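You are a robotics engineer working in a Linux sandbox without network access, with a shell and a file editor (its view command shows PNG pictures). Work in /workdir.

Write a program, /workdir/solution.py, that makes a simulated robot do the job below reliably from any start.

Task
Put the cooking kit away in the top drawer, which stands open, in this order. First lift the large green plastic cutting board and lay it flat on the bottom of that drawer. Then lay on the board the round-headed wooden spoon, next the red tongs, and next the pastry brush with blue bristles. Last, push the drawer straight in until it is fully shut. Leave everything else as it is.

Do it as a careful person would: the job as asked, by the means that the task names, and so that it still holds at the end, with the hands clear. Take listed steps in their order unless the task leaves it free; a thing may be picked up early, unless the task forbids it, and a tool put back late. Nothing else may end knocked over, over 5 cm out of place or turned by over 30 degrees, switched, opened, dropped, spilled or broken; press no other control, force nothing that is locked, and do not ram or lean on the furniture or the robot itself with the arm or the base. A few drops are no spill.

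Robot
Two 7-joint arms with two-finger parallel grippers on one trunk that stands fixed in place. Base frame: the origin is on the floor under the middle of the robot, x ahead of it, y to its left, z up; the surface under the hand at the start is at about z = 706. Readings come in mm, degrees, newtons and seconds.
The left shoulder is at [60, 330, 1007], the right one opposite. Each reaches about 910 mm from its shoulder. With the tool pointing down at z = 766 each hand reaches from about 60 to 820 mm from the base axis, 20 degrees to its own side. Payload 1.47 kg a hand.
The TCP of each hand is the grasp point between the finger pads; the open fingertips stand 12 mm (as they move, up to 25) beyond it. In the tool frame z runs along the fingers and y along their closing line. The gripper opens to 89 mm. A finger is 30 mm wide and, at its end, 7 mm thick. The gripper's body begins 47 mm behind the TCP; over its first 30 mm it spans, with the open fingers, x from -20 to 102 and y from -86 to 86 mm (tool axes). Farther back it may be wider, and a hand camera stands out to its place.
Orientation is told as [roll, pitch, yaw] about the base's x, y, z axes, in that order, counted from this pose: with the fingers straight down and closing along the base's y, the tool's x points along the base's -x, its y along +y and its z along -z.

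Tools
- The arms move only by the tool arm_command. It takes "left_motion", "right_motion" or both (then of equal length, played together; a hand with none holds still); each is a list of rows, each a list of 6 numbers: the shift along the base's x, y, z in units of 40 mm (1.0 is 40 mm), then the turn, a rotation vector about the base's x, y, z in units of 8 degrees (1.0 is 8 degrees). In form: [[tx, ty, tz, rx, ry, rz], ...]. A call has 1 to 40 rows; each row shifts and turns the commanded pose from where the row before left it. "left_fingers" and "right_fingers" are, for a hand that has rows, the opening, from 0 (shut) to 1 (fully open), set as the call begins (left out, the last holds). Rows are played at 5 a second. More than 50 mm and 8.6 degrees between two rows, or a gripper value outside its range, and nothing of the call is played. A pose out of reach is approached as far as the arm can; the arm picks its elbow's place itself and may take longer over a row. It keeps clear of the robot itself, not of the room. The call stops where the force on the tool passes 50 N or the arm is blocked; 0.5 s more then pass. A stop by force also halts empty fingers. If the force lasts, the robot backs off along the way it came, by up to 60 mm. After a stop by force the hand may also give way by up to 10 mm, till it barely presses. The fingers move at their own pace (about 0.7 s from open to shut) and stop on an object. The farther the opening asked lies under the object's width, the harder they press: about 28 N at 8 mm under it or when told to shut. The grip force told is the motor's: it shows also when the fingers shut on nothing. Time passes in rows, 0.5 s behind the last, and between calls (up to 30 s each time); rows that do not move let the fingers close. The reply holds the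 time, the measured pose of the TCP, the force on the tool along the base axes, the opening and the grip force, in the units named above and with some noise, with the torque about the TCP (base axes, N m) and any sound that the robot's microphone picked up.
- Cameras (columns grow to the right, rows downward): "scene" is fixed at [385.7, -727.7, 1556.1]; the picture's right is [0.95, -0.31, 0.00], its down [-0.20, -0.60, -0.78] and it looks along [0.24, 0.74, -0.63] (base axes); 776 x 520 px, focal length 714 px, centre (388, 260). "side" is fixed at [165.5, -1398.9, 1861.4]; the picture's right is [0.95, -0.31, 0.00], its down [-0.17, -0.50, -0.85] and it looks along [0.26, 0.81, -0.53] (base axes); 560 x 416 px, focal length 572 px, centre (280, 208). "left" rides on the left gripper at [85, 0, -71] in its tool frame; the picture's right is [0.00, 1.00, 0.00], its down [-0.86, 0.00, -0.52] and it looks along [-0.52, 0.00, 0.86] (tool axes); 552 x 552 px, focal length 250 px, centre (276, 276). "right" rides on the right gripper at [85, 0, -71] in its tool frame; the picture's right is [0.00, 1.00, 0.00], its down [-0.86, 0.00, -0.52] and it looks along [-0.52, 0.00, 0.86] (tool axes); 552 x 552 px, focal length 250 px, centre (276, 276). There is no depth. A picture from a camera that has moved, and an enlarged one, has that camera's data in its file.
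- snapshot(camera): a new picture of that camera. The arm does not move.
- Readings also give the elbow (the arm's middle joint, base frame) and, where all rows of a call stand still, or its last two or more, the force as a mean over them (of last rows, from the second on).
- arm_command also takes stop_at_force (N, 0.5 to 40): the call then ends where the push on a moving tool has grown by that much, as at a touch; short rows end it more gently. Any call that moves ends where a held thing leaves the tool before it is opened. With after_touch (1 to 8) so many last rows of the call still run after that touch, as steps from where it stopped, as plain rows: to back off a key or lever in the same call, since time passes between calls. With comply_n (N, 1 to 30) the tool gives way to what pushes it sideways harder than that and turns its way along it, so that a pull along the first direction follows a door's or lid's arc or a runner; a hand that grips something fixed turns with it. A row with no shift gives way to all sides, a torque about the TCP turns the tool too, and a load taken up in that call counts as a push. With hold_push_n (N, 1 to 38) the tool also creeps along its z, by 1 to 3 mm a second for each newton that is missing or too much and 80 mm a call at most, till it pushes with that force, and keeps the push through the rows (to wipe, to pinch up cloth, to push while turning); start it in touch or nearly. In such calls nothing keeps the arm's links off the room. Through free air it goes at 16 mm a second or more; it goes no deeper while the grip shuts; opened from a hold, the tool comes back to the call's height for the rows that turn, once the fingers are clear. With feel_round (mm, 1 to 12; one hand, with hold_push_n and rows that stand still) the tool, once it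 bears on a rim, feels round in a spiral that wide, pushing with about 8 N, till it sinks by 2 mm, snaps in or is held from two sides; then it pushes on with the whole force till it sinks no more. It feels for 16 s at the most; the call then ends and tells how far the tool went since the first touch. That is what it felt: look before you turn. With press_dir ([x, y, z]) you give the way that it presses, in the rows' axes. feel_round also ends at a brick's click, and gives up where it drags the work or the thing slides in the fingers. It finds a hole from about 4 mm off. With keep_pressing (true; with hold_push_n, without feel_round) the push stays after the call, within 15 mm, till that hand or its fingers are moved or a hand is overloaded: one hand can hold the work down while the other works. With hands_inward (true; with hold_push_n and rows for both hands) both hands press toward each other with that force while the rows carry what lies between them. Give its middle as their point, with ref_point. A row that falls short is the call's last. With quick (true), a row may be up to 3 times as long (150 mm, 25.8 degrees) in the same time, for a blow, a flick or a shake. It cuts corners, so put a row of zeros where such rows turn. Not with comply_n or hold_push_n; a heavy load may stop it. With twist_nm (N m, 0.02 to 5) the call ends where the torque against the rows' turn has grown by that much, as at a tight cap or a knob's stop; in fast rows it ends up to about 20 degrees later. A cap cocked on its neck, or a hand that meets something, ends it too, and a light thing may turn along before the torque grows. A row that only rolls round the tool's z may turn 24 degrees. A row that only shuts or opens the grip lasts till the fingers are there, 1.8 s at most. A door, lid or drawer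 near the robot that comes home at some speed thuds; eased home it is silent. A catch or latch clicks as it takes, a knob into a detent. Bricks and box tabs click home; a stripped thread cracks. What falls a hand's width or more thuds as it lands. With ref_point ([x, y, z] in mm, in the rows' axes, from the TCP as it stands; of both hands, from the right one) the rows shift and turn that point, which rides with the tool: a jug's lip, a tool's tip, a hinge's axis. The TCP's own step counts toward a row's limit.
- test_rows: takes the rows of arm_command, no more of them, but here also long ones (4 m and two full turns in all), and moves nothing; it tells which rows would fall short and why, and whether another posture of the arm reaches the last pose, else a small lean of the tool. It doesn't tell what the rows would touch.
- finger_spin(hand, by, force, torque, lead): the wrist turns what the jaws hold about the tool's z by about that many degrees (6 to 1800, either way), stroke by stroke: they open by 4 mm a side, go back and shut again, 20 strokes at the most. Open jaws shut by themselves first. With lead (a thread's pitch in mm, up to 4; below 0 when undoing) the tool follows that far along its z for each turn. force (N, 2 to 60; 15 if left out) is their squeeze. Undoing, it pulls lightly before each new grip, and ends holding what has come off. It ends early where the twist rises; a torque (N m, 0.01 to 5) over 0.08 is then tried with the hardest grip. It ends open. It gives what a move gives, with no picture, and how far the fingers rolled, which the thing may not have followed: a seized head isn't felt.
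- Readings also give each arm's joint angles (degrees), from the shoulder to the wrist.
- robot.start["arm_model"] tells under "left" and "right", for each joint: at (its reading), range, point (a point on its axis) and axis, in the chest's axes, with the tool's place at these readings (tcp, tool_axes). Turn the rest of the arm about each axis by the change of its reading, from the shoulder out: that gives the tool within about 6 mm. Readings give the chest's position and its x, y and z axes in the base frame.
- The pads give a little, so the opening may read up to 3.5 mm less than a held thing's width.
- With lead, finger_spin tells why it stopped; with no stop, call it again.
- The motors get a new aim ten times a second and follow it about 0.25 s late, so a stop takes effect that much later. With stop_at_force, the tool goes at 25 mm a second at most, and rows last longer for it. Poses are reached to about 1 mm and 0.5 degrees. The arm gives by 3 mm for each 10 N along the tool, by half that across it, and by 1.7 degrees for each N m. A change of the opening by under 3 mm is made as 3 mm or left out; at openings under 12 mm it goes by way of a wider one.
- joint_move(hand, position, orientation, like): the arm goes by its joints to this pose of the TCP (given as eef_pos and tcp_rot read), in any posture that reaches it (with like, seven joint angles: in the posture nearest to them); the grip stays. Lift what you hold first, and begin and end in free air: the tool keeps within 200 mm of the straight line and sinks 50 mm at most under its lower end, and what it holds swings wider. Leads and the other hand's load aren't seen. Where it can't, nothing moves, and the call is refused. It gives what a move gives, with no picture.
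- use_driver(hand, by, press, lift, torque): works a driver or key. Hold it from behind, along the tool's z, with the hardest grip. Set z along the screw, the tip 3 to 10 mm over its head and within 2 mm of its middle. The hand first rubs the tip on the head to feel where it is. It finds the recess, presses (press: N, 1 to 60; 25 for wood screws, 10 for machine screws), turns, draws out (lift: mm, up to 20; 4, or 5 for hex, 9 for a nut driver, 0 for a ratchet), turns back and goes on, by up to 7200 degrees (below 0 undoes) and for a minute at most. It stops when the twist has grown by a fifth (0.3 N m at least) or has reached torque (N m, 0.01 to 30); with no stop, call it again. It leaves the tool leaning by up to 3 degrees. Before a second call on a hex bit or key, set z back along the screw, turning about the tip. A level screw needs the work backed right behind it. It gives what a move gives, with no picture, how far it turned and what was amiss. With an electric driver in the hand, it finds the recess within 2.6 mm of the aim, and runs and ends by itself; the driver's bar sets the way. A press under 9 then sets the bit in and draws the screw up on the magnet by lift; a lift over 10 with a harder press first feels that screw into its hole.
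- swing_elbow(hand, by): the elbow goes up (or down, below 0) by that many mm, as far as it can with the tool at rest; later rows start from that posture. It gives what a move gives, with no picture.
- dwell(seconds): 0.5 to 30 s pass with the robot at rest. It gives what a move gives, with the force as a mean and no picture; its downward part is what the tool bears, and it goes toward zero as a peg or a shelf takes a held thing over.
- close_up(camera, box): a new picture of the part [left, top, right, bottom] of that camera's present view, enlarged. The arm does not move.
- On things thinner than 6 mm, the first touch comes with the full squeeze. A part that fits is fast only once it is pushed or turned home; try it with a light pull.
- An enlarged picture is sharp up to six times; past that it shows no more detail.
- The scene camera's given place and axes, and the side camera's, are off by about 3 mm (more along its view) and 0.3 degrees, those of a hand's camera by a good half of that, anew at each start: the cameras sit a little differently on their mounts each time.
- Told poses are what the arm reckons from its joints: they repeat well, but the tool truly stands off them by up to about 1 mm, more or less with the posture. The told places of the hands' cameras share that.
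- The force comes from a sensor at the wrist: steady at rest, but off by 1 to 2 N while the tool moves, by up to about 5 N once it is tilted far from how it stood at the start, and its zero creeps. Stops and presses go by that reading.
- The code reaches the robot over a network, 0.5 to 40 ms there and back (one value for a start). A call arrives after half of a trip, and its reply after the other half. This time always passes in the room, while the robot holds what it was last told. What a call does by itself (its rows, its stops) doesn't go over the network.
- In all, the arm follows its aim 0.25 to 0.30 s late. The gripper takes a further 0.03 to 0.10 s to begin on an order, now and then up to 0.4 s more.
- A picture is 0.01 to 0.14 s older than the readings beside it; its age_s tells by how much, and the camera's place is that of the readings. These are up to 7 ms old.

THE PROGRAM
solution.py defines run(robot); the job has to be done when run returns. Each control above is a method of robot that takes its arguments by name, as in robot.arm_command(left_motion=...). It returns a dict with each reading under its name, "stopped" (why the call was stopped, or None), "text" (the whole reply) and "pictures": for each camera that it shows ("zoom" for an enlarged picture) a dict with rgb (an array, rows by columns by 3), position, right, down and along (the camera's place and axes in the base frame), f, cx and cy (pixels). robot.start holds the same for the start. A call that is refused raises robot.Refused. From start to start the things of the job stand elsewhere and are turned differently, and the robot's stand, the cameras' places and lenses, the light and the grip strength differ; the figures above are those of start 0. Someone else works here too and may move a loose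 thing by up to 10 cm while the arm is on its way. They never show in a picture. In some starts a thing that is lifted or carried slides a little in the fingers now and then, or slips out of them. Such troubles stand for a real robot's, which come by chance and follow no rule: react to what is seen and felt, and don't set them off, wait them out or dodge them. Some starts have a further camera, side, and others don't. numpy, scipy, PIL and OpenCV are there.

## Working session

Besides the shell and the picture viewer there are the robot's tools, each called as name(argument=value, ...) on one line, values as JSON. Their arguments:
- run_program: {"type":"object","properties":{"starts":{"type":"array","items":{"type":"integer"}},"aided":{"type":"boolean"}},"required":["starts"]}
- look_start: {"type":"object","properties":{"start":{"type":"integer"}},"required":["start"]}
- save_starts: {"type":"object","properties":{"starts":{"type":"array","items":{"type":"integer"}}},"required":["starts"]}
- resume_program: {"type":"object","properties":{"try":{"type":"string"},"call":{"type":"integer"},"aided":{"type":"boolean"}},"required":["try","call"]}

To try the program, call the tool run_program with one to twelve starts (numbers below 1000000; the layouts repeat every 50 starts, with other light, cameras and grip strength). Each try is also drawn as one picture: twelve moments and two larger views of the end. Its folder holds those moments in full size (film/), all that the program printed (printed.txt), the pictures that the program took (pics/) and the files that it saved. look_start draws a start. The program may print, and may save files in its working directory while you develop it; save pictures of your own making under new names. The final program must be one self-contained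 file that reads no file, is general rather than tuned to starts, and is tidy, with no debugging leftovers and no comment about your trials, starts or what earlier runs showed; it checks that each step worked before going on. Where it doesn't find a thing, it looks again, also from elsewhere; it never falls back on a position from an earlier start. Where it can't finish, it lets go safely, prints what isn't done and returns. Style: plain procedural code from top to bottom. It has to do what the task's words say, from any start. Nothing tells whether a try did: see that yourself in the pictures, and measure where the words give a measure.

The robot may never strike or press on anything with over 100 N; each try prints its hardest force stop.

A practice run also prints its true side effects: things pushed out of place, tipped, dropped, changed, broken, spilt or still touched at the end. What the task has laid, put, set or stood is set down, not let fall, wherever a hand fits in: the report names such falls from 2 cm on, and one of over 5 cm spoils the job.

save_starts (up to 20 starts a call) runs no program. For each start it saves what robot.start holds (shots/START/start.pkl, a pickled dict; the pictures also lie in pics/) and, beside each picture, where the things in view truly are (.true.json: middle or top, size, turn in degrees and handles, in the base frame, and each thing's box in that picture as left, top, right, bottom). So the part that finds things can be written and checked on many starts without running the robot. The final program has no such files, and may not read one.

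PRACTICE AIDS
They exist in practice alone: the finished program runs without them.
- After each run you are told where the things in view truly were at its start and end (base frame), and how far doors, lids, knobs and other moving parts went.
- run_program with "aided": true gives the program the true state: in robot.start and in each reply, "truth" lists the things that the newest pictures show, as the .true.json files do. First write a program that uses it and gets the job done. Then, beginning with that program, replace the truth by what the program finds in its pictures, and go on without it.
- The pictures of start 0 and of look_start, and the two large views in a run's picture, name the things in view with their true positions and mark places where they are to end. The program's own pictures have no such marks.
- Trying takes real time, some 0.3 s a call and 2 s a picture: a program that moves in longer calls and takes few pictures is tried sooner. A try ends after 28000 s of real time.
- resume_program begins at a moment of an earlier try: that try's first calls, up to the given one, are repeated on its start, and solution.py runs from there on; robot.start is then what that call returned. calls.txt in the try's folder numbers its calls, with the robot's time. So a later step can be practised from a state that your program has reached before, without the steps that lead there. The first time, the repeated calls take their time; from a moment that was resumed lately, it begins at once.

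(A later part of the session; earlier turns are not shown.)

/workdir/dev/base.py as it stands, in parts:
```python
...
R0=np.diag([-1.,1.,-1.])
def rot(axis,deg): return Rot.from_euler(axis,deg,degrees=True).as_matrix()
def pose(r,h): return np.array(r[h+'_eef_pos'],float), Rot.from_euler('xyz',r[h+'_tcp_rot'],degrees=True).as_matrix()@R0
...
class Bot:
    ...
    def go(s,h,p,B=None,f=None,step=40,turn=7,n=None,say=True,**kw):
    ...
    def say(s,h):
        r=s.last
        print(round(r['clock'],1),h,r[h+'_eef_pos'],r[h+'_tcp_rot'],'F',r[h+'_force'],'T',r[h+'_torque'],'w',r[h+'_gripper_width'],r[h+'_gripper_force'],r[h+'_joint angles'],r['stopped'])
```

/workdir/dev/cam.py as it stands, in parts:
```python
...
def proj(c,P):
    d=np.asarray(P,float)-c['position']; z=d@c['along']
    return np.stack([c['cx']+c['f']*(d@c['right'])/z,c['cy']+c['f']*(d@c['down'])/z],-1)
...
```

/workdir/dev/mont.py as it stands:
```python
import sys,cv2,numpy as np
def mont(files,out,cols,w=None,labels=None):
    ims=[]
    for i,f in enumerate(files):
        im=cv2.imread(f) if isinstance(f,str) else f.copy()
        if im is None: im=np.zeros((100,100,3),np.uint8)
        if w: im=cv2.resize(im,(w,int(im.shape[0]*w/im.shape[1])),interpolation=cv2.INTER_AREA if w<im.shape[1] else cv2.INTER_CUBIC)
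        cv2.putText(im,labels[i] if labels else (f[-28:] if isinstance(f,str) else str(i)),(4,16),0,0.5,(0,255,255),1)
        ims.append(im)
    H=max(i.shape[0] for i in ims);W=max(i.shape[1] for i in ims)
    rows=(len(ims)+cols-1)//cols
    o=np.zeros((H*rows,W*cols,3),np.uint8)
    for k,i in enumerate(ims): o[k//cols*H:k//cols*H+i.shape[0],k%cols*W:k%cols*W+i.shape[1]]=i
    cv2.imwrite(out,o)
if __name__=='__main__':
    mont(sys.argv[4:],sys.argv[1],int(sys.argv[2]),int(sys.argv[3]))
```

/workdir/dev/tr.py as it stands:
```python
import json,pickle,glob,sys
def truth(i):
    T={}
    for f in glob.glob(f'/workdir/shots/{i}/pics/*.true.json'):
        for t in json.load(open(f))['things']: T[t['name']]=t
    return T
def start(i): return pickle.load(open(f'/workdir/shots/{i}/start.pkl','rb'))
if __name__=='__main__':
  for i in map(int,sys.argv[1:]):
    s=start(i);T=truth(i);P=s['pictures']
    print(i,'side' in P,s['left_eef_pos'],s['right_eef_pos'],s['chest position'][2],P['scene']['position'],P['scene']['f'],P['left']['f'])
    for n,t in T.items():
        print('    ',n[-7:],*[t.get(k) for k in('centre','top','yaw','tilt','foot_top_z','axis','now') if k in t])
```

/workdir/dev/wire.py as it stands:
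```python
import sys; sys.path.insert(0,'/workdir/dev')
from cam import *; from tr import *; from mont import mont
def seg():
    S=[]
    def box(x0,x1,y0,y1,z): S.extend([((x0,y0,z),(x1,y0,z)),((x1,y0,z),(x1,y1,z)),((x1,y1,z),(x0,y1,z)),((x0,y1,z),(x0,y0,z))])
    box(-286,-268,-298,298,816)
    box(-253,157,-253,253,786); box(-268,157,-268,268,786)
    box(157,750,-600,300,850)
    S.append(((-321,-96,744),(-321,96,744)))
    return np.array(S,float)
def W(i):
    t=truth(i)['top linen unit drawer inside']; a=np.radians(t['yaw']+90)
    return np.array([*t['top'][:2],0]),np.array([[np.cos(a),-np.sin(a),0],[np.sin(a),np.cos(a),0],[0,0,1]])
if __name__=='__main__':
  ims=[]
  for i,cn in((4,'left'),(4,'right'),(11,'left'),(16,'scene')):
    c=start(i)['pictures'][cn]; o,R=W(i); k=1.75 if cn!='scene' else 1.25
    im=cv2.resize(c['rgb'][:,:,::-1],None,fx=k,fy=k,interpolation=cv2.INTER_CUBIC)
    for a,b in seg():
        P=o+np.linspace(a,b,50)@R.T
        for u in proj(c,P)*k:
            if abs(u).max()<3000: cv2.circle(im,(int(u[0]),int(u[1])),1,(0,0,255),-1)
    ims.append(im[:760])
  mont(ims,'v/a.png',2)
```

View /workdir/v/a.png

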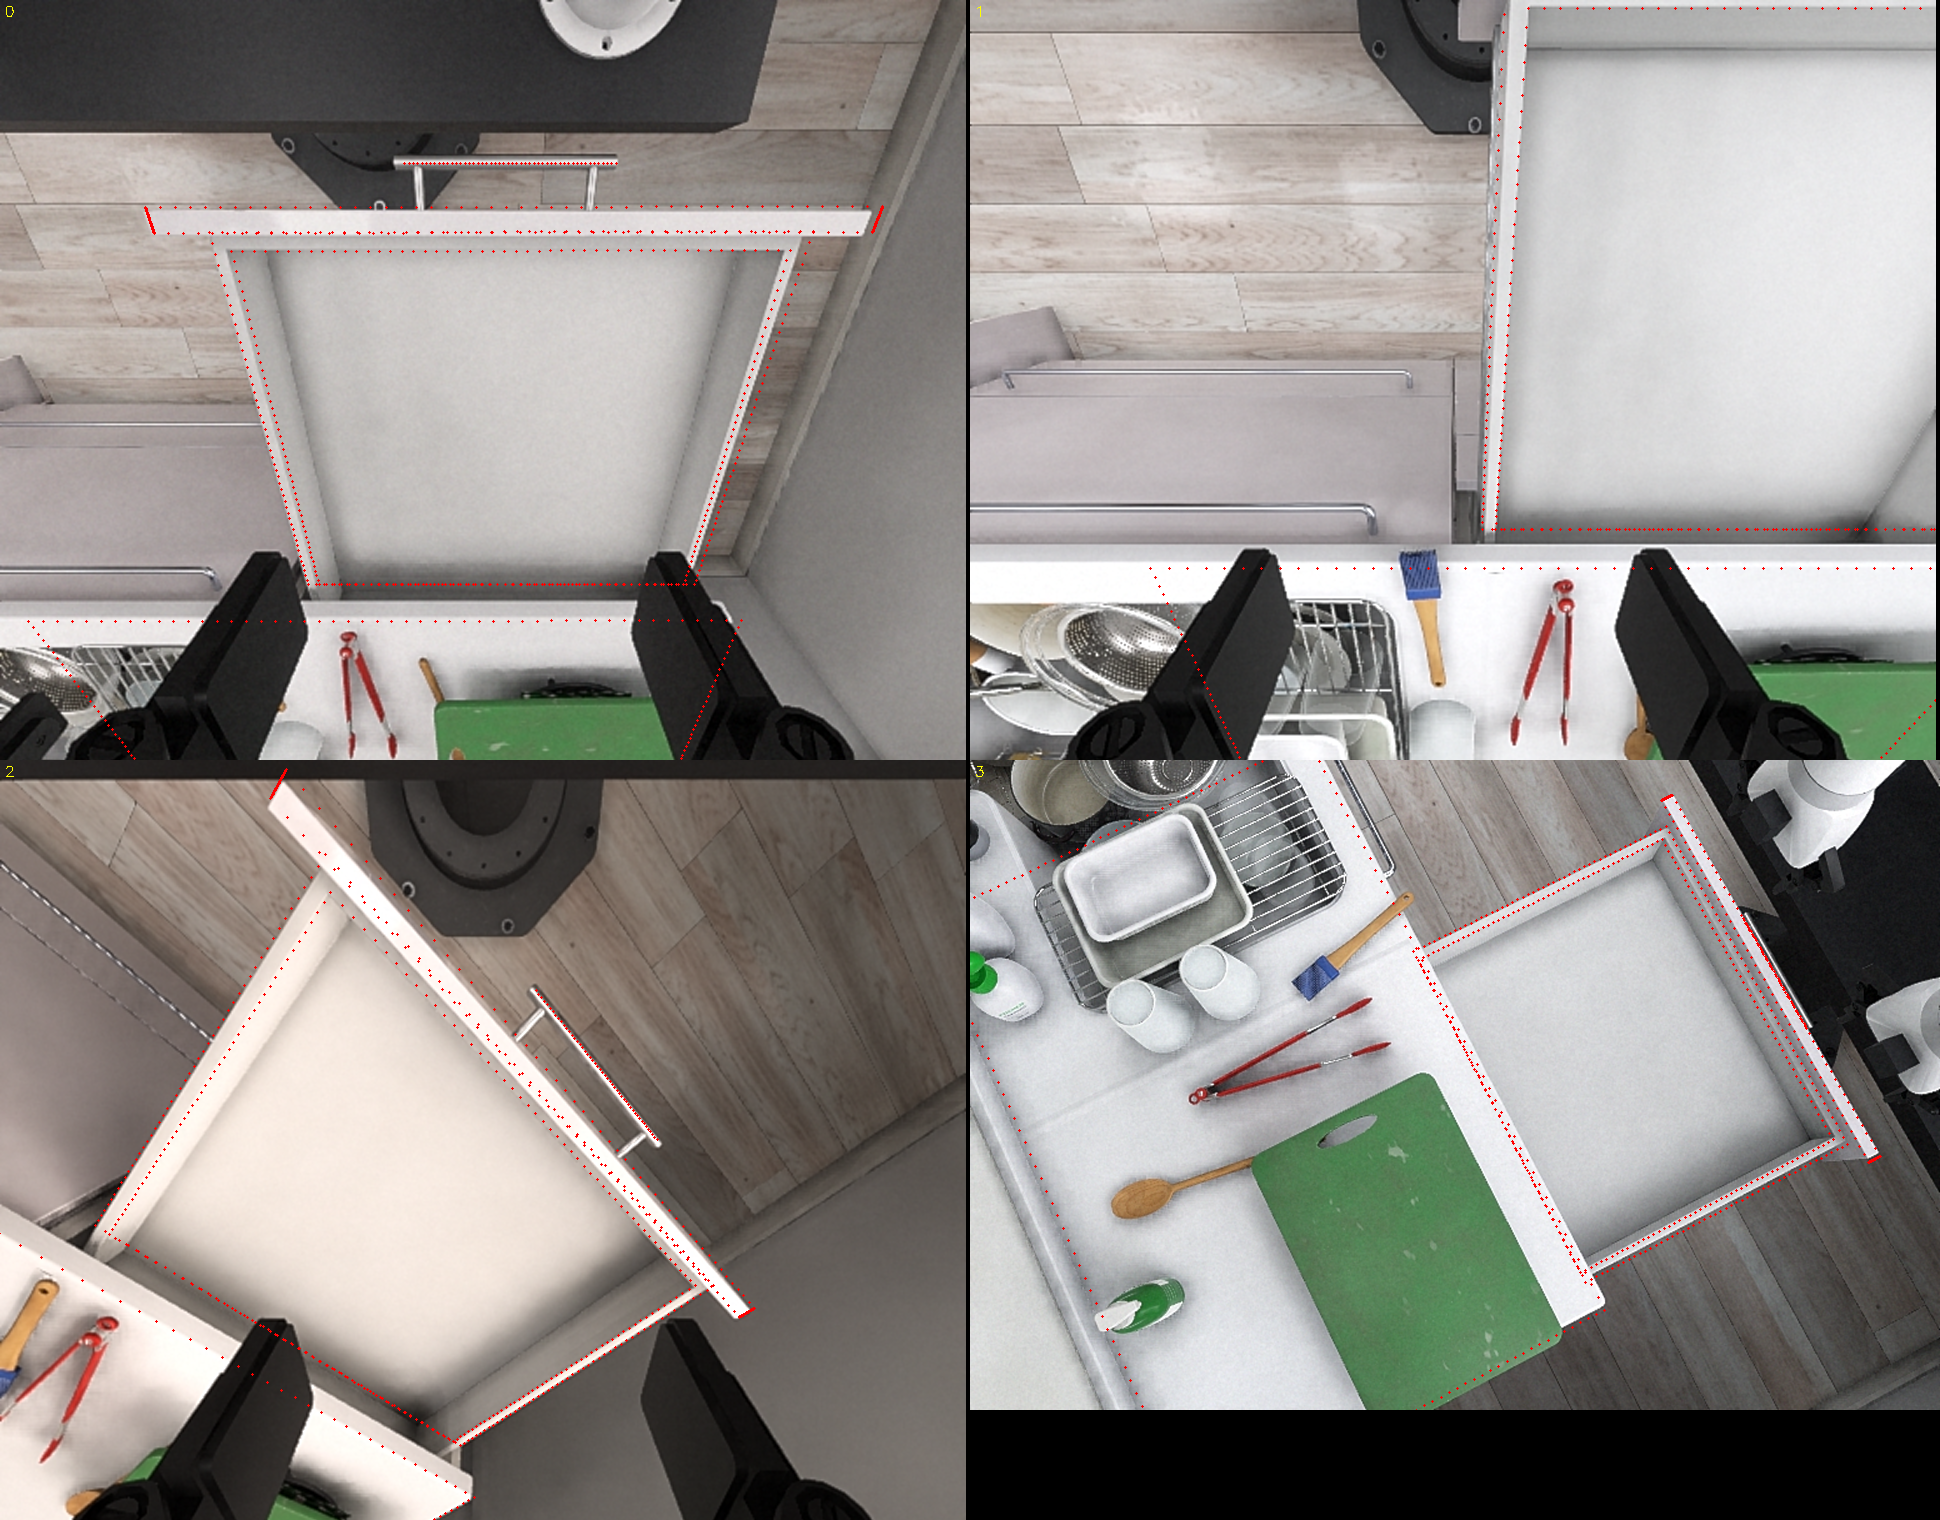

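```bash
cd /workdir; cat > dev/dims.py <<'E'
from wire import *
from scipy.ndimage import map_coordinates
C=[]
for i in range(40):
    o,R=W(i)
    for cn in('left','right','scene','side'):
        c=start(i)['pictures'][cn]; c['g']=cv2.cvtColor(c['rgb'],cv2.COLOR_RGB2GRAY).astype(np.float32); C.append((c,o,R,cn))
def scan(name,axis,vals,other,zs):
    best=[]
    for z in zs:
        acc=np.zeros(len(vals)-2)
        for c,o,R,cn in C:
            V,O=np.meshgrid(vals,np.linspace(*other,20),indexing='ij')
            P=np.stack([V,O,V*0+z] if axis==0 else [O,V,V*0+z],-1)@R.T+o
            uv=proj(c,P)-0.5
            g=map_coordinates(c['g'],[uv[...,1],uv[...,0]],order=1,cval=np.nan)
            d=np.abs(g[2:]-g[:-2]); d=np.nan_to_num(np.minimum(d,25))
            acc+=d.mean(1)*(1 if cn in('left','right') else .5)
        pk=[(round(acc[k]),vals[k+1],z) for k in range(1,len(acc)-1) if acc[k]>acc[k-1] and acc[k]>=acc[k+1]]
        best+=pk
    print(name,[tuple(map(float,b)) for b in sorted(best,reverse=True)[:7]])
scan('panel outer',0,np.arange(-296,-276,.5),(-250,250),range(808,826,2))
scan('panel inner',0,np.arange(-275,-260,.5),(-250,250),range(808,826,2))
scan('front in',0,np.arange(-260,-245,.5),(-220,220),range(778,796,2))
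for s in(1,-1):
  scan('side in',1,s*np.arange(240,257,.5),(-230,120),range(778,796,2))
  scan('side out',1,s*np.arange(257,275,.5),(-230,120),range(778,796,2))
  scan('panel end',1,s*np.arange(280,305,.5),(-283,-270),range(812,822,2))
scan('counter top',0,np.arange(148,168,.5),(-250,250),range(844,856,2))
scan('counter bot',0,np.arange(148,168,.5),(-250,250),range(810,830,2))
scan('counter end',1,np.arange(280,320,.5),(170,220),range(846,856,2))
E
python3 dev/dims.py
```

```text
panel outer [(1320.0, -282.0, 818.0), (1305.0, -282.0, 820.0), (1305.0, -282.0, 816.0), (1264.0, -281.5, 822.0), (1239.0, -282.5, 814.0), (1229.0, -282.5, 812.0), (1224.0, -281.5, 824.0)]
panel inner [(1029.0, -264.5, 818.0), (1023.0, -264.5, 816.0), (1009.0, -264.5, 814.0), (990.0, -264.5, 812.0), (988.0, -264.5, 820.0), (971.0, -265.0, 810.0), (930.0, -264.5, 822.0)]
front in [(587.0, -252.0, 788.0), (585.0, -252.5, 786.0), (582.0, -251.5, 790.0), (577.0, -252.0, 784.0), (574.0, -252.5, 782.0), (569.0, -253.0, 780.0), (568.0, -252.5, 792.0)]
side in [(914.0, 252.5, 786.0), (877.0, 254.0, 784.0), (859.0, 250.5, 788.0), (828.0, 255.5, 782.0), (788.0, 253.5, 788.0), (780.0, 250.0, 790.0), (725.0, 253.5, 790.0)]
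side out [(1281.0, 266.5, 784.0), (1265.0, 265.0, 786.0), (1203.0, 268.0, 782.0), (1119.0, 263.5, 788.0), (1113.0, 265.0, 788.0), (1098.0, 268.5, 780.0), (973.0, 262.0, 790.0)]
panel end [(719.0, 297.0, 816.0), (697.0, 296.0, 818.0), (693.0, 297.5, 814.0), (676.0, 298.0, 812.0), (654.0, 295.0, 816.0), (644.0, 294.0, 820.0), (305.0, 289.0, 820.0)]
side in [(445.0, -252.5, 784.0), (439.0, -253.0, 788.0), (435.0, -252.5, 782.0), (432.0, -254.0, 794.0), (428.0, -252.0, 790.0), (426.0, -253.5, 786.0), (426.0, -255.0, 792.0)]
side out [(947.0, -264.5, 784.0), (910.0, -265.0, 782.0), (896.0, -266.0, 786.0), (882.0, -265.5, 788.0), (822.0, -267.5, 780.0), (813.0, -263.5, 790.0), (763.0, -267.5, 778.0)]
panel end [(715.0, -296.0, 814.0), (683.0, -297.5, 812.0), (677.0, -296.0, 812.0), (659.0, -297.5, 816.0), (624.0, -298.0, 818.0), (623.0, -294.0, 816.0), (603.0, -299.5, 814.0)]
counter top [(474.0, 156.0, 846.0), (471.0, 154.5, 848.0), (450.0, 158.0, 844.0), (442.0, 153.5, 850.0), (390.0, 153.0, 852.0), (367.0, 150.5, 852.0), (363.0, 155.5, 852.0)]
counter bot [(1217.0, 153.5, 822.0), (1202.0, 151.5, 824.0), (1177.0, 155.5, 820.0), (1152.0, 157.0, 818.0), (1114.0, 158.5, 816.0), (1105.0, 149.5, 826.0), (1032.0, 160.5, 814.0)]
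counter end [(1314.0, 300.0, 846.0), (1294.0, 299.0, 848.0), (1140.0, 298.0, 850.0), (979.0, 296.5, 852.0), (851.0, 296.0, 854.0), (845.0, 295.0, 854.0), (789.0, 290.5, 854.0)]
```

```bash
cd /workdir; python3 - <<'E'
import sys; sys.path.insert(0,'dev')
from tr import *
import numpy as np
from scipy.spatial.transform import Rotation as Rot
np.set_printoptions(precision=1,suppress=True)
def fk(m,q):
    R=np.eye(3);t=np.zeros(3);pts=[]
    for p,a,d in zip(m['point'],m['axis'],np.array(q)-m['at']):
        p=np.array(p);a=np.array(a);pts.append((R@p+t,R@a))
        M=Rot.from_rotvec(a/np.linalg.norm(a)*d,degrees=True).as_matrix()
        t=R@(p-M@p)+t;R=R@M
    return pts,R@m['tcp']+t,R@np.array(m['tool_axes']).T
for i in(0,5):
  for h in('left','right'):
    m=start(i)['pictures'] and start(i)['arm_model'][h]
    pts,t,R=fk(m,[0]*7)
    print(h,[(p,a.round(2)) for p,a in pts],t,R.round(2))
m=start(0)['arm_model']['left']
print(fk(m,[38.2, 39.3, -10.9, 101.6, -142.2, 53.1, 73.5])[1:])
E
```

```text
left [(array([ 60., 330.,   0.]), array([ 0.,  0., -1.])), (array([ 60., 330.,   0.]), array([0., 1., 0.])), (array([ 60., 330., 293.]), array([-0., -0., -1.])), (array([112.6, 330. , 293. ]), array([0., 1., 0.])), (array([ 35.1, 330.1, 635.4]), array([-0., -0., -1.])), (array([ 35.1, 330.1, 635.4]), array([ 0.,  1., -0.])), (array([-40.9, 330. , 732.5]), array([ 0., -0., -1.]))] [-40.9 330.  882.3] [[-1. -0. -0.]
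 [ 0. -1.  0.]
 [-0.  0.  1.]]
right [(array([  60., -330.,    0.]), array([0., 0., 1.])), (array([  60., -330.,    0.]), array([-0.,  1.,  0.])), (array([  60. , -330.1,  293. ]), array([ 0., -0.,  1.])), (array([ 112.5, -330. ,  293. ]), array([0., 1., 0.])), (array([  35. , -330. ,  635.4]), array([0., 0., 1.])), (array([  35. , -330. ,  635.4]), array([ 0.,  1., -0.])), (array([ -41. , -330. ,  732.5]), array([0., 0., 1.]))] [ -41.1 -329.9  882.3] [[-1. -0.  0.]
 [ 0. -1.  0.]
 [ 0.  0.  1.]]
left [(array([ 60., 330.,   0.]), array([ 0.,  0., -1.])), (array([ 60., 330.,   0.]), array([-0.,  1.,  0.])), (array([ 60., 330., 293.]), array([ 0.,  0., -1.])), (array([112.5, 330. , 293. ]), array([-0.,  1., -0.])), (array([ 35.1, 330. , 635.5]), array([-0.,  0., -1.])), (array([ 35.1, 330. , 635.5]), array([-0.,  1., -0.])), (array([-40.9, 330. , 732.5]), array([ 0.,  0., -1.]))] [-40.9 330.  882.3] [[-1.  0. -0.]
 [-0. -1. -0.]
 [-0. -0.  1.]]
right [(array([  60., -330.,    0.]), array([0., 0., 1.])), (array([  60., -330.,    0.]), array([-0.,  1.,  0.])), (array([  60., -330.,  293.]), array([0., 0., 1.])), (array([ 112.5, -330. ,  293. ]), array([-0.,  1., -0.])), (array([  35. , -330. ,  635.6]), array([0., 0., 1.])), (array([  35. , -330. ,  635.6]), array([-0.,  1., -0.])), (array([ -41. , -330. ,  732.6]), array([ 0., -0.,  1.]))] [ -40.9 -330.   882.4] [[-1.  0.  0.]
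 [-0. -1. -0.]
 [ 0. -0.  1.]]
(array([744.3,  60. , -91.7]), array([[-0., -0.,  1.],
       [-1., -0., -0.],
       [ 0., -1., -0.]]))
```

```bash
cd /workdir; cat > dev/kin0.py <<'E'
import sys; sys.path.insert(0,'/workdir/dev')
from tr import *; from base import *
np.set_printoptions(precision=1,suppress=True,linewidth=150)
def fk(m,q):
    R=np.eye(3);t=np.array([0,0,1007.]);P=[];A=[]
    for p,a,d in zip(m['point'],m['axis'],np.array(q)-m['at']):
        p=np.array(p);a=np.array(a);P.append(R@p+t);A.append(R@a)
        M=Rot.from_rotvec(a/np.linalg.norm(a)*d,degrees=True).as_matrix()
        t=R@(p-M@p)+t;R=R@M
    return np.array(P),np.array(A),R@m['tcp']+t,R@np.array(m['tool_axes']).T
def follow(m,q,p1,B,n=60,k=0,q0=None,w=None):
    q=np.array(q,float);_,_,p0,A=fk(m,q);wv=Rot.from_matrix(B@A.T).as_rotvec()
    w=np.ones(7) if w is None else w
    for s in np.linspace(0,1,n+1)[1:]:
        p=p0+(np.array(p1)-p0)*s;R=Rot.from_rotvec(wv*s).as_matrix()@A
        for it in range(3):
            P,Ax,t,T=fk(m,q)
            J=np.vstack([np.cross(Ax,t-P).T/1000,Ax.T])*w
            e=np.r_[(p-t)/1000,Rot.from_matrix(R@T.T).as_rotvec()]
            Ji=np.linalg.pinv(J);dq=Ji@e
            if k and it==0: dq+=(np.eye(7)-Ji@J)@np.radians(q0-q)*k/n
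            q+=np.degrees(dq*w)
    return q
if __name__=='__main__':
  M=start(0)['arm_model']
  def H(p): return rot('y',-90+p)@rot('z',90)@R0
  L=M['left'];Rr=M['right']
  T=[(L,L['at'],[600,100,1100],R0,[45.4,28.9,-36,60.4,16.6,95.3,-165.5]),
  (L,[45.4,28.9,-36,60.4,16.6,95.3,-165.5],[560,60,930],rot('y',-45)@R0,[79.5,9.2,-51.3,128.5,-68.1,15.5,-86.7]),
  (L,[79.5,9.2,-51.3,128.5,-68.1,15.5,-86.7],[600,60,930],H(10),[73.2,20,-37.2,128,-129.8,46.1,71.6]),
  (L,L['at'],[560,60,1000],rot('y',-45)@R0,[51.9,-1.3,-20,126.6,-58.8,26.1,-100.5]),
  (L,[51.9,-1.3,-20,126.6,-58.8,26.1,-100.5],[680,60,917],H(3),[42.6,29.8,-10.7,115.2,-138.4,55.4,71.4]),
  (Rr,Rr['at'],[450,-150,1000],R0,[69.5,-11.8,-41.5,120.6,-8.5,68.6,-148.2]),
  (Rr,[69.5,-11.8,-41.5,120.6,-8.5,68.6,-148.2],[450,-150,730],R0,[50.7,22.5,-23.4,136.4,22.2,24.3,-171.5]),
  (Rr,[119.9,-83.9,-64.1,145.6,-64.5,99.3,-91.1],[600,-150,900],R0,[143.3,-78.5,-79.7,92.8,-77.6,99.6,-122.0]),
  (L,L['at'],[500,200,1090],rot('x',-60)@rot('z',90)@R0,[51.4,-8.5,-57.9,117.7,53.3,81.2,-111.5]),
  ]
  for m,q,p,B,real in T:
    print(follow(m,q,p,B),np.array(real))
E
python3 dev/kin0.py
```

```text
[  46.3   29.4  -37.8   60.4   17.6   95.3 -166. ] [  45.4   28.9  -36.    60.4   16.6   95.3 -165.5]
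[ 76.5   9.  -48.1 128.3 -69.1  15.9 -85.9] [ 79.5   9.2 -51.3 128.5 -68.1  15.5 -86.7]
[  71.4   19.1  -35.5  128.1 -129.9   46.3   70.9] [  73.2   20.   -37.2  128.  -129.8   46.1   71.6]
[  54.1   -1.   -22.2  126.4  -59.2   26.1 -100.1] [  51.9   -1.3  -20.   126.6  -58.8   26.1 -100.5]
[  41.5   29.7   -9.6  115.4 -139.2   55.8   71.7] [  42.6   29.8  -10.7  115.2 -138.4   55.4   71.4]
[  71.   -12.3  -42.8  120.9   -8.9   68.4 -147.8] [  69.5  -11.8  -41.5  120.6   -8.5   68.6 -148.2]
[  59.2   24.4  -31.3  135.9   29.4   25.9 -176.6] [  50.7   22.5  -23.4  136.4   22.2   24.3 -171.5]
[ 143.2  -78.8  -79.5   93.1  -78.1   99.7 -121.7] [ 143.3  -78.5  -79.7   92.8  -77.6   99.6 -122. ]
[  53.7   -9.   -60.   117.8   52.7   80.8 -111.3] [  51.4   -8.5  -57.9  117.7   53.3   81.2 -111.5]
```

```bash
cd /workdir; cat > solution.py <<'E'
def run(robot):
    exec(open('/workdir/dev/base.py').read(),globals())
    b=Bot(robot); h='left'
    def H(p): return rot('y',-90+p)@rot('z',90)@R0
    def tr(names=('plastic board',),cam='scene'):
        r=robot.snapshot(camera=cam)
        for t in r['truth']:
            if t['name'] in names: print('      ',t['name'],t['centre'],t['yaw'],t['tilt'],t['foot_top_z'])
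    def hold(): b.last=robot.dwell(seconds=0.5); b.say(h)
    b.go('right',[300,-480,1150],R0)
    b.go(h,[560,60,1000],rot('y',-45)@R0)
    b.go(h,[680,60,922],H(6),f=0.35)
    b.go(h,[742,60,917],H(6),stop_at_force=6)
    b.go(h,[742,60,921],H(4),f=0,n=4)
    b.go(h,[702,60,924],H(4),step=8)
    tr()
    b.go(h,[702,60,918],H(4),n=2)
    b.go(h,[702,60,917],H(4),f=0.33,n=3)
    b.go(h,[742,60,915],H(4),stop_at_force=6)
    tr()
    b.go(h,[742,60,917],H(2),f=0,n=4)
    b.go(h,[742,60,955],H(0),step=8)
    hold();tr()
    robot.snapshot(camera='left')
    def at(far,th,d=218): return np.array(far)-d*H(th)[:,2]
    b.go(h,at([860,30,935],8),H(8),step=20)
    b.go(h,at([740,-20,925],20),H(20),step=20,turn=3)
    hold();tr()
    b.go(h,at([630,-49,880],35),H(35),step=20,turn=3)
    b.go(h,at([630,-49,735],42),H(42),step=20,turn=3)
    hold();tr()
    b.go(h,at([630,-49,690],42),H(42),step=3,stop_at_force=2.5)
    hold();tr()
    p,_=pose(b.last,h)
    b.go(h,p,H(42),f=0.2,n=3)
    hold();tr()
    p=p-45*H(42)[:,2]
    b.go(h,p,H(42),step=6)
    hold();tr();robot.snapshot(camera='left')
    # near edge follows an arc
    for th,w in((35,22),(26,28),(16,36),(8,44),(4.5,46)):
        e=np.array([630-260*np.cos(np.radians(th)),-49,706+260*np.sin(np.radians(th))])
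        B=H(45); up=-B[:,1] if B[2,1]<0 else B[:,1]
        p=e+up*w/2-B[:,2]*0
        b.go(h,p,B,f=w/88.8,step=8)
        tr()
    robot.snapshot(camera='left')
    b.go(h,p-[35,0,0],B,step=3)
    tr()
    b.go(h,p+[-35,0,200],H(60))
    tr()
E
```

```text
(no output)
```

run_program(starts=[0], aided=true)

```text
start 0: the program ran to its end; ended at 56 s after 49 calls; force stops 0; side effects: none; picture: runs/006_start0/film.png
truly, at the start (base frame, mm): plastic board middle [870.0, 60.0, 917.0], turned -90.0 degrees; top linen unit drawer inside top [513.0, -49.0, 706.0], turned -90.0 degrees; wooden spoon middle [874.0, -109.0, 858.0], turned 180.0 degrees; tongs middle [825.0, -226.0, 865.0], turned 0.0 degrees; pastry brush middle [777.0, -320.0, 856.0], turned 172.0 degrees; top linen unit drawer middle [445.0, -49.0, 725.0], slid to 450.0 (shut 0.0, open 495.0)
truly, at the end (base frame, mm): plastic board middle [493.0, -51.0, 711.0], turned -91.0 degrees; top linen unit drawer inside top [486.0, -49.0, 706.0], turned -90.0 degrees; wooden spoon middle [874.0, -109.0, 858.0], turned 180.0 degrees; tongs middle [825.0, -226.0, 865.0], turned 0.0 degrees; pastry brush middle [777.0, -320.0, 856.0], turned 172.0 degrees; top linen unit drawer middle [418.0, -49.0, 725.0], slid to 477.1 (shut 0.0, open 495.0)
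truly, parts that move: top linen unit drawer slides from 0 (shut) to 495 (open) mm: 450 at the start, 449.9 to 477.1 on the way, 477.1 at the end; second linen unit drawer slides from 0 (shut) to 495 (open) mm: 0 at the start, 0 to 0 on the way, 0 at the end
467.9, -49.9, 855.0] [-48.5, -0.1, 90.1] F [-0.6, -0.4, -7.2] T [0.38, 0.19, -0.01] w 10.8 28.0 [54.3, 16.5, -2.8, 125.5, -85.2, 35.6, 34.7] None
       plastic board [532.0, -53.0, 797.0] -90.0 42 [705.0, 888.0]
38.5 left [468.7, -50.1, 853.7] [-47.3, 0.1, 90.1] F [-2.0, 0.4, -4.5] T [0.0, -0.09, -0.09] w 18.4 1.5 [53.7, 16.6, -2.8, 125.3, -83.9, 34.4, 33.3] None
39.5 left [469.0, -50.1, 853.7] [-47.4, 0.1, 90.1] F [-1.2, 0.5, -4.7] T [0.03, -0.12, -0.06] w 18.4 2.2 [53.7, 16.6, -2.8, 125.2, -84.0, 34.4, 33.3] None
       plastic board [535.0, -53.0, 793.0] -90.0 40 [705.0, 881.0]
41.6 left [433.6, -50.2, 885.3] [-47.6, 0.1, 89.6] F [-0.9, -0.2, -4.4] T [0.02, -0.06, 0.0] w 18.4 1.9 [55.6, 9.1, -0.4, 130.0, -78.9, 37.9, 29.9] None
42.6 left [434.0, -49.9, 885.4] [-47.6, 0.0, 89.7] F [-0.8, -0.1, -4.2] T [0.03, -0.03, -0.03] w 18.4 1.1 [55.5, 9.2, -0.4, 130.0, -78.8, 37.9, 29.7] None
       plastic board [532.0, -53.0, 795.0] -90.0 41 [705.0, 884.0]
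44.1 left [424.6, -49.6, 862.7] [-45.3, 0.1, 90.0] F [-1.2, -0.4, -3.9] T [0.04, 0.02, -0.03] w 23.2 1.9 [55.4, 11.2, 0.0, 130.4, -78.4, 36.5, 31.2] None
       plastic board [532.0, -52.0, 782.0] -90.0 34 [705.0, 859.0]
45.7 left [406.4, -48.9, 829.6] [-45.2, 0.0, 90.0] F [-1.3, 0.4, -4.1] T [0.04, 0.03, -0.04] w 28.8 1.9 [56.7, 14.4, 0.7, 131.6, -82.9, 37.2, 38.7] None
       plastic board [526.0, -52.0, 763.0] -90.0 24 [705.0, 820.0]
47.5 left [392.5, -48.7, 790.8] [-44.6, -0.2, 89.9] F [-1.3, 0.2, -4.0] T [-0.06, -0.01, -0.03] w 36.4 1.9 [57.7, 19.4, 1.2, 131.4, -87.3, 37.4, 45.8] None
       plastic board [522.0, -52.0, 739.0] -90.0 13 [705.0, 773.0]
49.8 left [386.8, -49.0, 758.0] [-45.2, 0.1, 90.0] F [-0.3, 0.3, 0.0] T [-0.03, -0.03, -0.03] w 44.4 0.0 [58.6, 24.6, 1.2, 130.2, -92.4, 38.2, 53.1] None
       plastic board [520.0, -51.0, 711.0] -91.0 0 [705.0, 716.0]
50.7 left [386.7, -49.1, 742.8] [-44.8, 0.1, 89.9] F [0.0, 0.7, 2.0] T [-0.06, 0.3, -0.1] w 44.4 0.0 [58.5, 27.1, 1.1, 129.2, -94.3, 37.8, 55.3] None
       plastic board [520.0, -51.0, 711.0] -91.0 0 [705.0, 716.0]
53.7 left [355.6, -48.0, 742.5] [-44.7, 0.1, 90.2] F [4.7, 0.3, 0.7] T [-0.06, 0.44, -0.01] w 44.4 0.1 [60.6, 25.4, 3.2, 132.1, -91.9, 40.4, 57.1] None
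       plastic board [494.0, -51.0, 711.0] -91.0 0 [705.0, 716.0]
55.6 left [348.6, -50.0, 943.2] [-30.7, 0.0, 90.1] F [0.1, 0.1, 0.4] T [-0.01, 0.04, -0.02] w 44.4 0.0 [54.2, -5.2, 7.6, 132.9, -39.4, 43.9, -1.1] None
       plastic board [493.0, -51.0, 711.0] -91.0 0 [705.0, 716.0]
```

```bash
cd /workdir; cut -c1-170 runs/006_start0/printed.txt | head -26; ls runs/006_start0/pics/*.png | wc -l;  python3 dev/mont.py v/a.png 4 480 $(ls runs/006_start0/pics/*.png | tail -n +7)
```

```text
2.3 right [298.7, -479.8, 1150.4] [0.3, 0.0, 0.0] F [-0.2, 0.1, 0.2] T [0.0, -0.03, 0.0] w 88.8 0.0 [54.9, -61.4, -36.4, 113.5, -35.6, 117.1, -162.7] None
4.4 left [559.0, 59.9, 1000.1] [0.0, -45.1, 0.0] F [-0.2, 0.5, 0.2] T [-0.06, 0.0, -0.06] w 88.8 0.0 [51.9, -1.2, -20.0, 126.6, -59.5, 26.1, -99.8] None
7.7 left [679.6, 59.9, 921.8] [-83.7, 0.1, 89.9] F [-0.4, 1.1, -0.9] T [-0.04, -0.16, -0.17] w 30.8 0.0 [42.3, 27.9, -11.3, 114.7, -137.7, 50.2, 69.8] None
10.8 left [742.0, 60.0, 917.2] [-84.1, 0.0, 89.9] F [-0.8, 1.6, -0.6] T [-0.04, -0.11, -0.22] w 30.8 0.1 [37.7, 36.9, -11.3, 100.8, -139.4, 44.8, 69.4] None
12.1 left [742.8, 61.5, 920.5] [-87.1, 0.7, 90.2] F [-0.4, 2.6, -1.5] T [-0.57, -0.69, -0.04] w 12.0 27.6 [38.2, 37.5, -11.4, 101.5, -140.4, 48.8, 71.6] None
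13.8 left [702.7, 59.4, 925.0] [-86.4, 0.3, 90.4] F [1.8, 2.2, -2.0] T [-0.57, -0.94, -0.03] w 11.6 27.5 [40.7, 31.5, -10.7, 110.3, -138.7, 51.8, 70.6] None
       plastic board [830.0, 58.0, 920.0] -90.0 2 [909.0, 931.0]
14.8 left [701.5, 59.3, 918.1] [-86.2, -0.1, 89.9] F [1.4, 1.7, -1.2] T [-0.71, -1.02, -0.1] w 12.8 27.7 [40.7, 32.0, -10.7, 110.6, -139.5, 52.1, 71.1] None
15.9 left [700.8, 60.2, 916.4] [-84.4, -1.2, 89.3] F [-0.4, 1.5, -0.9] T [-0.04, -0.16, -0.21] w 29.1 0.0 [42.0, 31.6, -12.7, 110.4, -139.4, 48.9, 70.3] None
18.1 left [742.7, 60.3, 914.8] [-85.8, 0.2, 90.4] F [-0.7, 2.2, -1.0] T [-0.05, -0.16, -0.31] w 29.1 0.1 [38.9, 38.0, -12.3, 100.9, -139.3, 47.2, 70.8] None
       plastic board [829.0, 58.0, 916.0] -90.0 1 [907.0, 925.0]
19.4 left [742.1, 60.5, 917.0] [-89.4, 0.6, 90.4] F [1.9, 2.6, -1.2] T [-0.42, -0.81, 0.05] w 11.2 27.4 [39.7, 38.9, -12.5, 101.8, -140.7, 52.1, 73.3] None
21.8 left [741.9, 59.8, 956.7] [-88.7, -0.6, 89.2] F [-0.7, 1.9, -10.8] T [0.0, 0.66, -0.27] w 11.2 27.5 [39.2, 33.7, -12.8, 102.5, -141.4, 47.4, 69.7] None
22.8 left [741.7, 59.6, 956.4] [-88.6, -0.6, 89.2] F [-0.4, 1.8, -11.1] T [0.01, 0.67, -0.26] w 11.2 27.8 [39.3, 33.7, -12.8, 102.5, -141.3, 47.4, 69.6] None
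       plastic board [828.0, 55.0, 953.0] -91.0 2 [940.0, 965.0]
25.3 left [643.5, 29.9, 964.4] [-82.3, -0.2, 90.2] F [-0.5, 1.3, -10.6] T [-0.02, 0.73, -0.19] w 11.2 27.6 [45.6, 20.1, -9.4, 118.0, -128.9, 49.1, 60.4] None
28.0 left [535.3, -19.6, 999.0] [-69.9, 0.2, 89.8] F [0.0, 1.0, -10.1] T [-0.04, 0.73, -0.15] w 11.2 28.3 [51.1, 5.3, -3.1, 125.7, -102.4, 45.2, 38.6] None
29.0 left [535.8, -19.7, 998.5] [-69.9, 0.2, 89.8] F [-0.5, 0.9, -10.6] T [-0.03, 0.67, -0.12] w 11.2 28.1 [51.0, 5.4, -3.1, 125.6, -102.5, 45.2, 38.6] None
       plastic board [617.0, -23.0, 967.0] -91.0 21 [915.0, 1020.0]
30.6 left [451.1, -48.3, 1006.0] [-55.1, -0.3, 90.4] F [0.2, 1.7, -10.2] T [-0.04, 0.71, -0.07] w 11.2 27.7 [54.8, -1.7, 2.0, 127.1, -72.9, 46.2, 17.6] None
32.5 left [468.1, -50.2, 881.0] [-48.0, 0.0, 89.9] F [0.0, -0.2, -10.0] T [-0.03, 0.59, -0.05] w 11.2 27.7 [53.9, 13.0, -2.6, 126.0, -80.7, 35.5, 28.9] None
33.5 left [468.3, -49.6, 880.6] [-48.1, 0.1, 89.9] F [-0.1, 0.8, -10.0] T [-0.04, 0.61, -0.08] w 11.2 28.4 [54.1, 12.9, -2.8, 126.1, -81.1, 35.4, 29.3] None
       plastic board [532.0, -53.0, 822.0] -90.0 43 [728.0, 915.0]
36.3 left [467.6, -49.8, 854.7] [-48.7, -0.2, 90.1] F [-1.1, 0.9, -7.8] T [-0.12, 0.18, -0.12] w 10.8 28.4 [54.4, 16.5, -2.9, 125.6, -85.5, 35.7, 34.9] stopped in row 11 
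37.3 left [467.9, -49.9, 855.0] [-48.5, -0.1, 90.1] F [-0.6, -0.4, -7.2] T [0.38, 0.19, -0.01] w 10.8 28.0 [54.3, 16.5, -2.8, 125.5, -85.2, 35.6, 34.7] None
       plastic board [532.0, -53.0, 797.0] -90.0 42 [705.0, 888.0]
22
```

View /workdir/v/a.png

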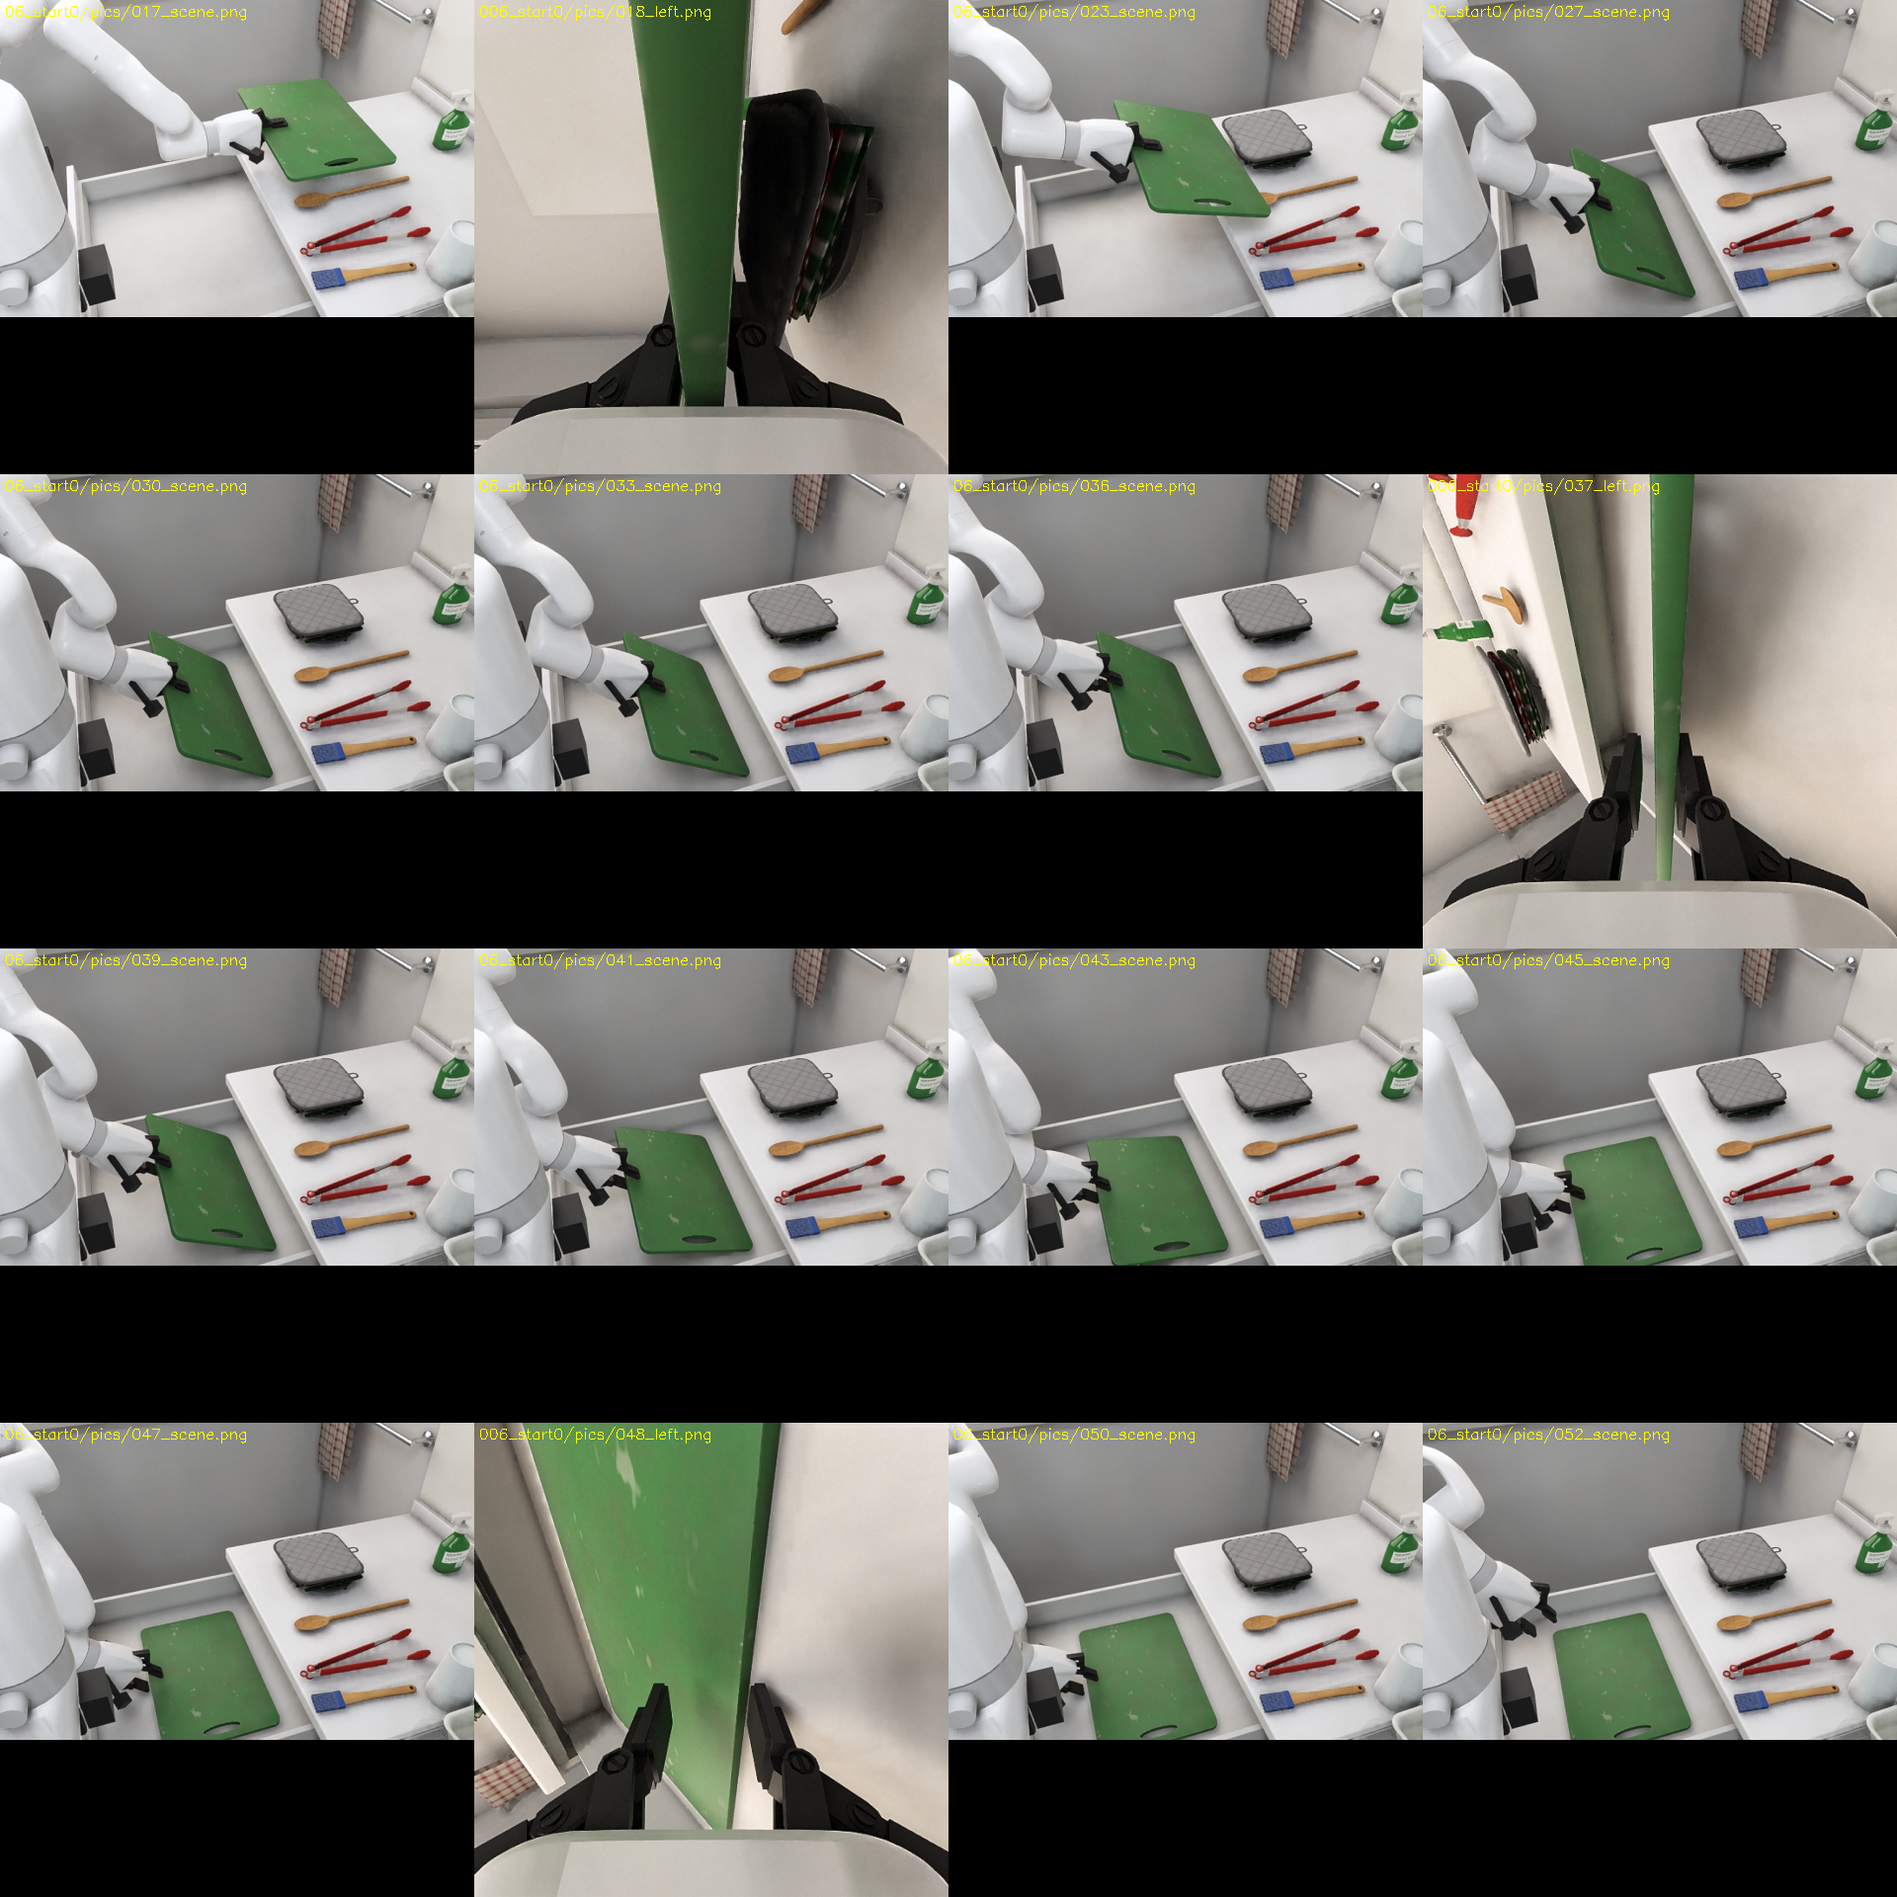

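```bash
cd /workdir; sed -n '18,26p' runs/006_start0/calls.txt; cat > solution.py <<'E'
def run(robot):
    exec(open('/workdir/dev/base.py').read(),globals())
    b=Bot(robot); h='left'
    def H(p): return rot('y',-90+p)@rot('z',90)@R0
    def tr(names=('plastic board',),cam='scene',rel=True):
        r=robot.snapshot(camera=cam)
        for t in r['truth']:
            if t['name'] in names:
                print('      ',t['name'],t['centre'],t['yaw'],t['tilt'],t['foot_top_z'],end=' ')
                if rel:
                    a=np.radians(t['tilt']);c=np.array(t['centre'])+[-130*np.cos(a)-5.5*np.sin(a),0,130*np.sin(a)-5.5*np.cos(a)]
                    p,B=pose(b.last,h); print('corner in tool',((c-p)@B).round(0),'far',round(t['centre'][0]+130*np.cos(a)),end='')
                print()
    def hold(): b.last=robot.dwell(seconds=0.5); b.say(h)
    def at(far,th,d=218): return np.array(far)-d*H(th)[:,2]
    b.go(h,at([605,-49,880],35),H(35),step=20,turn=3)
    b.go(h,at([605,-49,730],40),H(40),step=20,turn=3)
    b.go(h,at([605,-49,690],40),H(40),step=3,stop_at_force=2.5)
    tr()
    p,_=pose(b.last,h);B=H(40)
    up=-B[:,1] if B[2,1]<0 else B[:,1]
    p=p+up*5
    b.go(h,p,B,f=0.25,n=3)
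    tr()
    p=p-25*B[:,2]+up*15
    b.go(h,p,B,f=0.6,step=6)
    tr();robot.snapshot(camera='left')
    for z,th in((840,40),(800,42),(775,46),(755,50)):
        p[2]=z
        b.go(h,p,H(th),step=6)
        tr()
    robot.snapshot(camera='left')
    p[2]=730
    b.go(h,p,H(50),step=2,stop_at_force=2);tr()
    p,_=pose(b.last,h);p[2]+=2
    B=H(50);up=-B[:,1] if B[2,1]<0 else B[:,1]
    tip=p+B[:,2]*21-up*33.6
    for th in(58,66,74):
        B=H(th);up=-B[:,1] if B[2,1]<0 else B[:,1]
        tip[0]-=4
        p=tip-B[:,2]*21+up*33.6
        b.go(h,p,B,turn=2);tr()
    b.go(h,p+[-5,0,200],H(74))
    tr()
E
```

```text
18 28.0 s arm_command
19 29.0 s dwell
20 29.0 s snapshot
21 30.6 s arm_command
22 32.5 s arm_command
23 33.5 s dwell
24 33.5 s snapshot
25 36.3 s arm_command
26 37.3 s dwell
```

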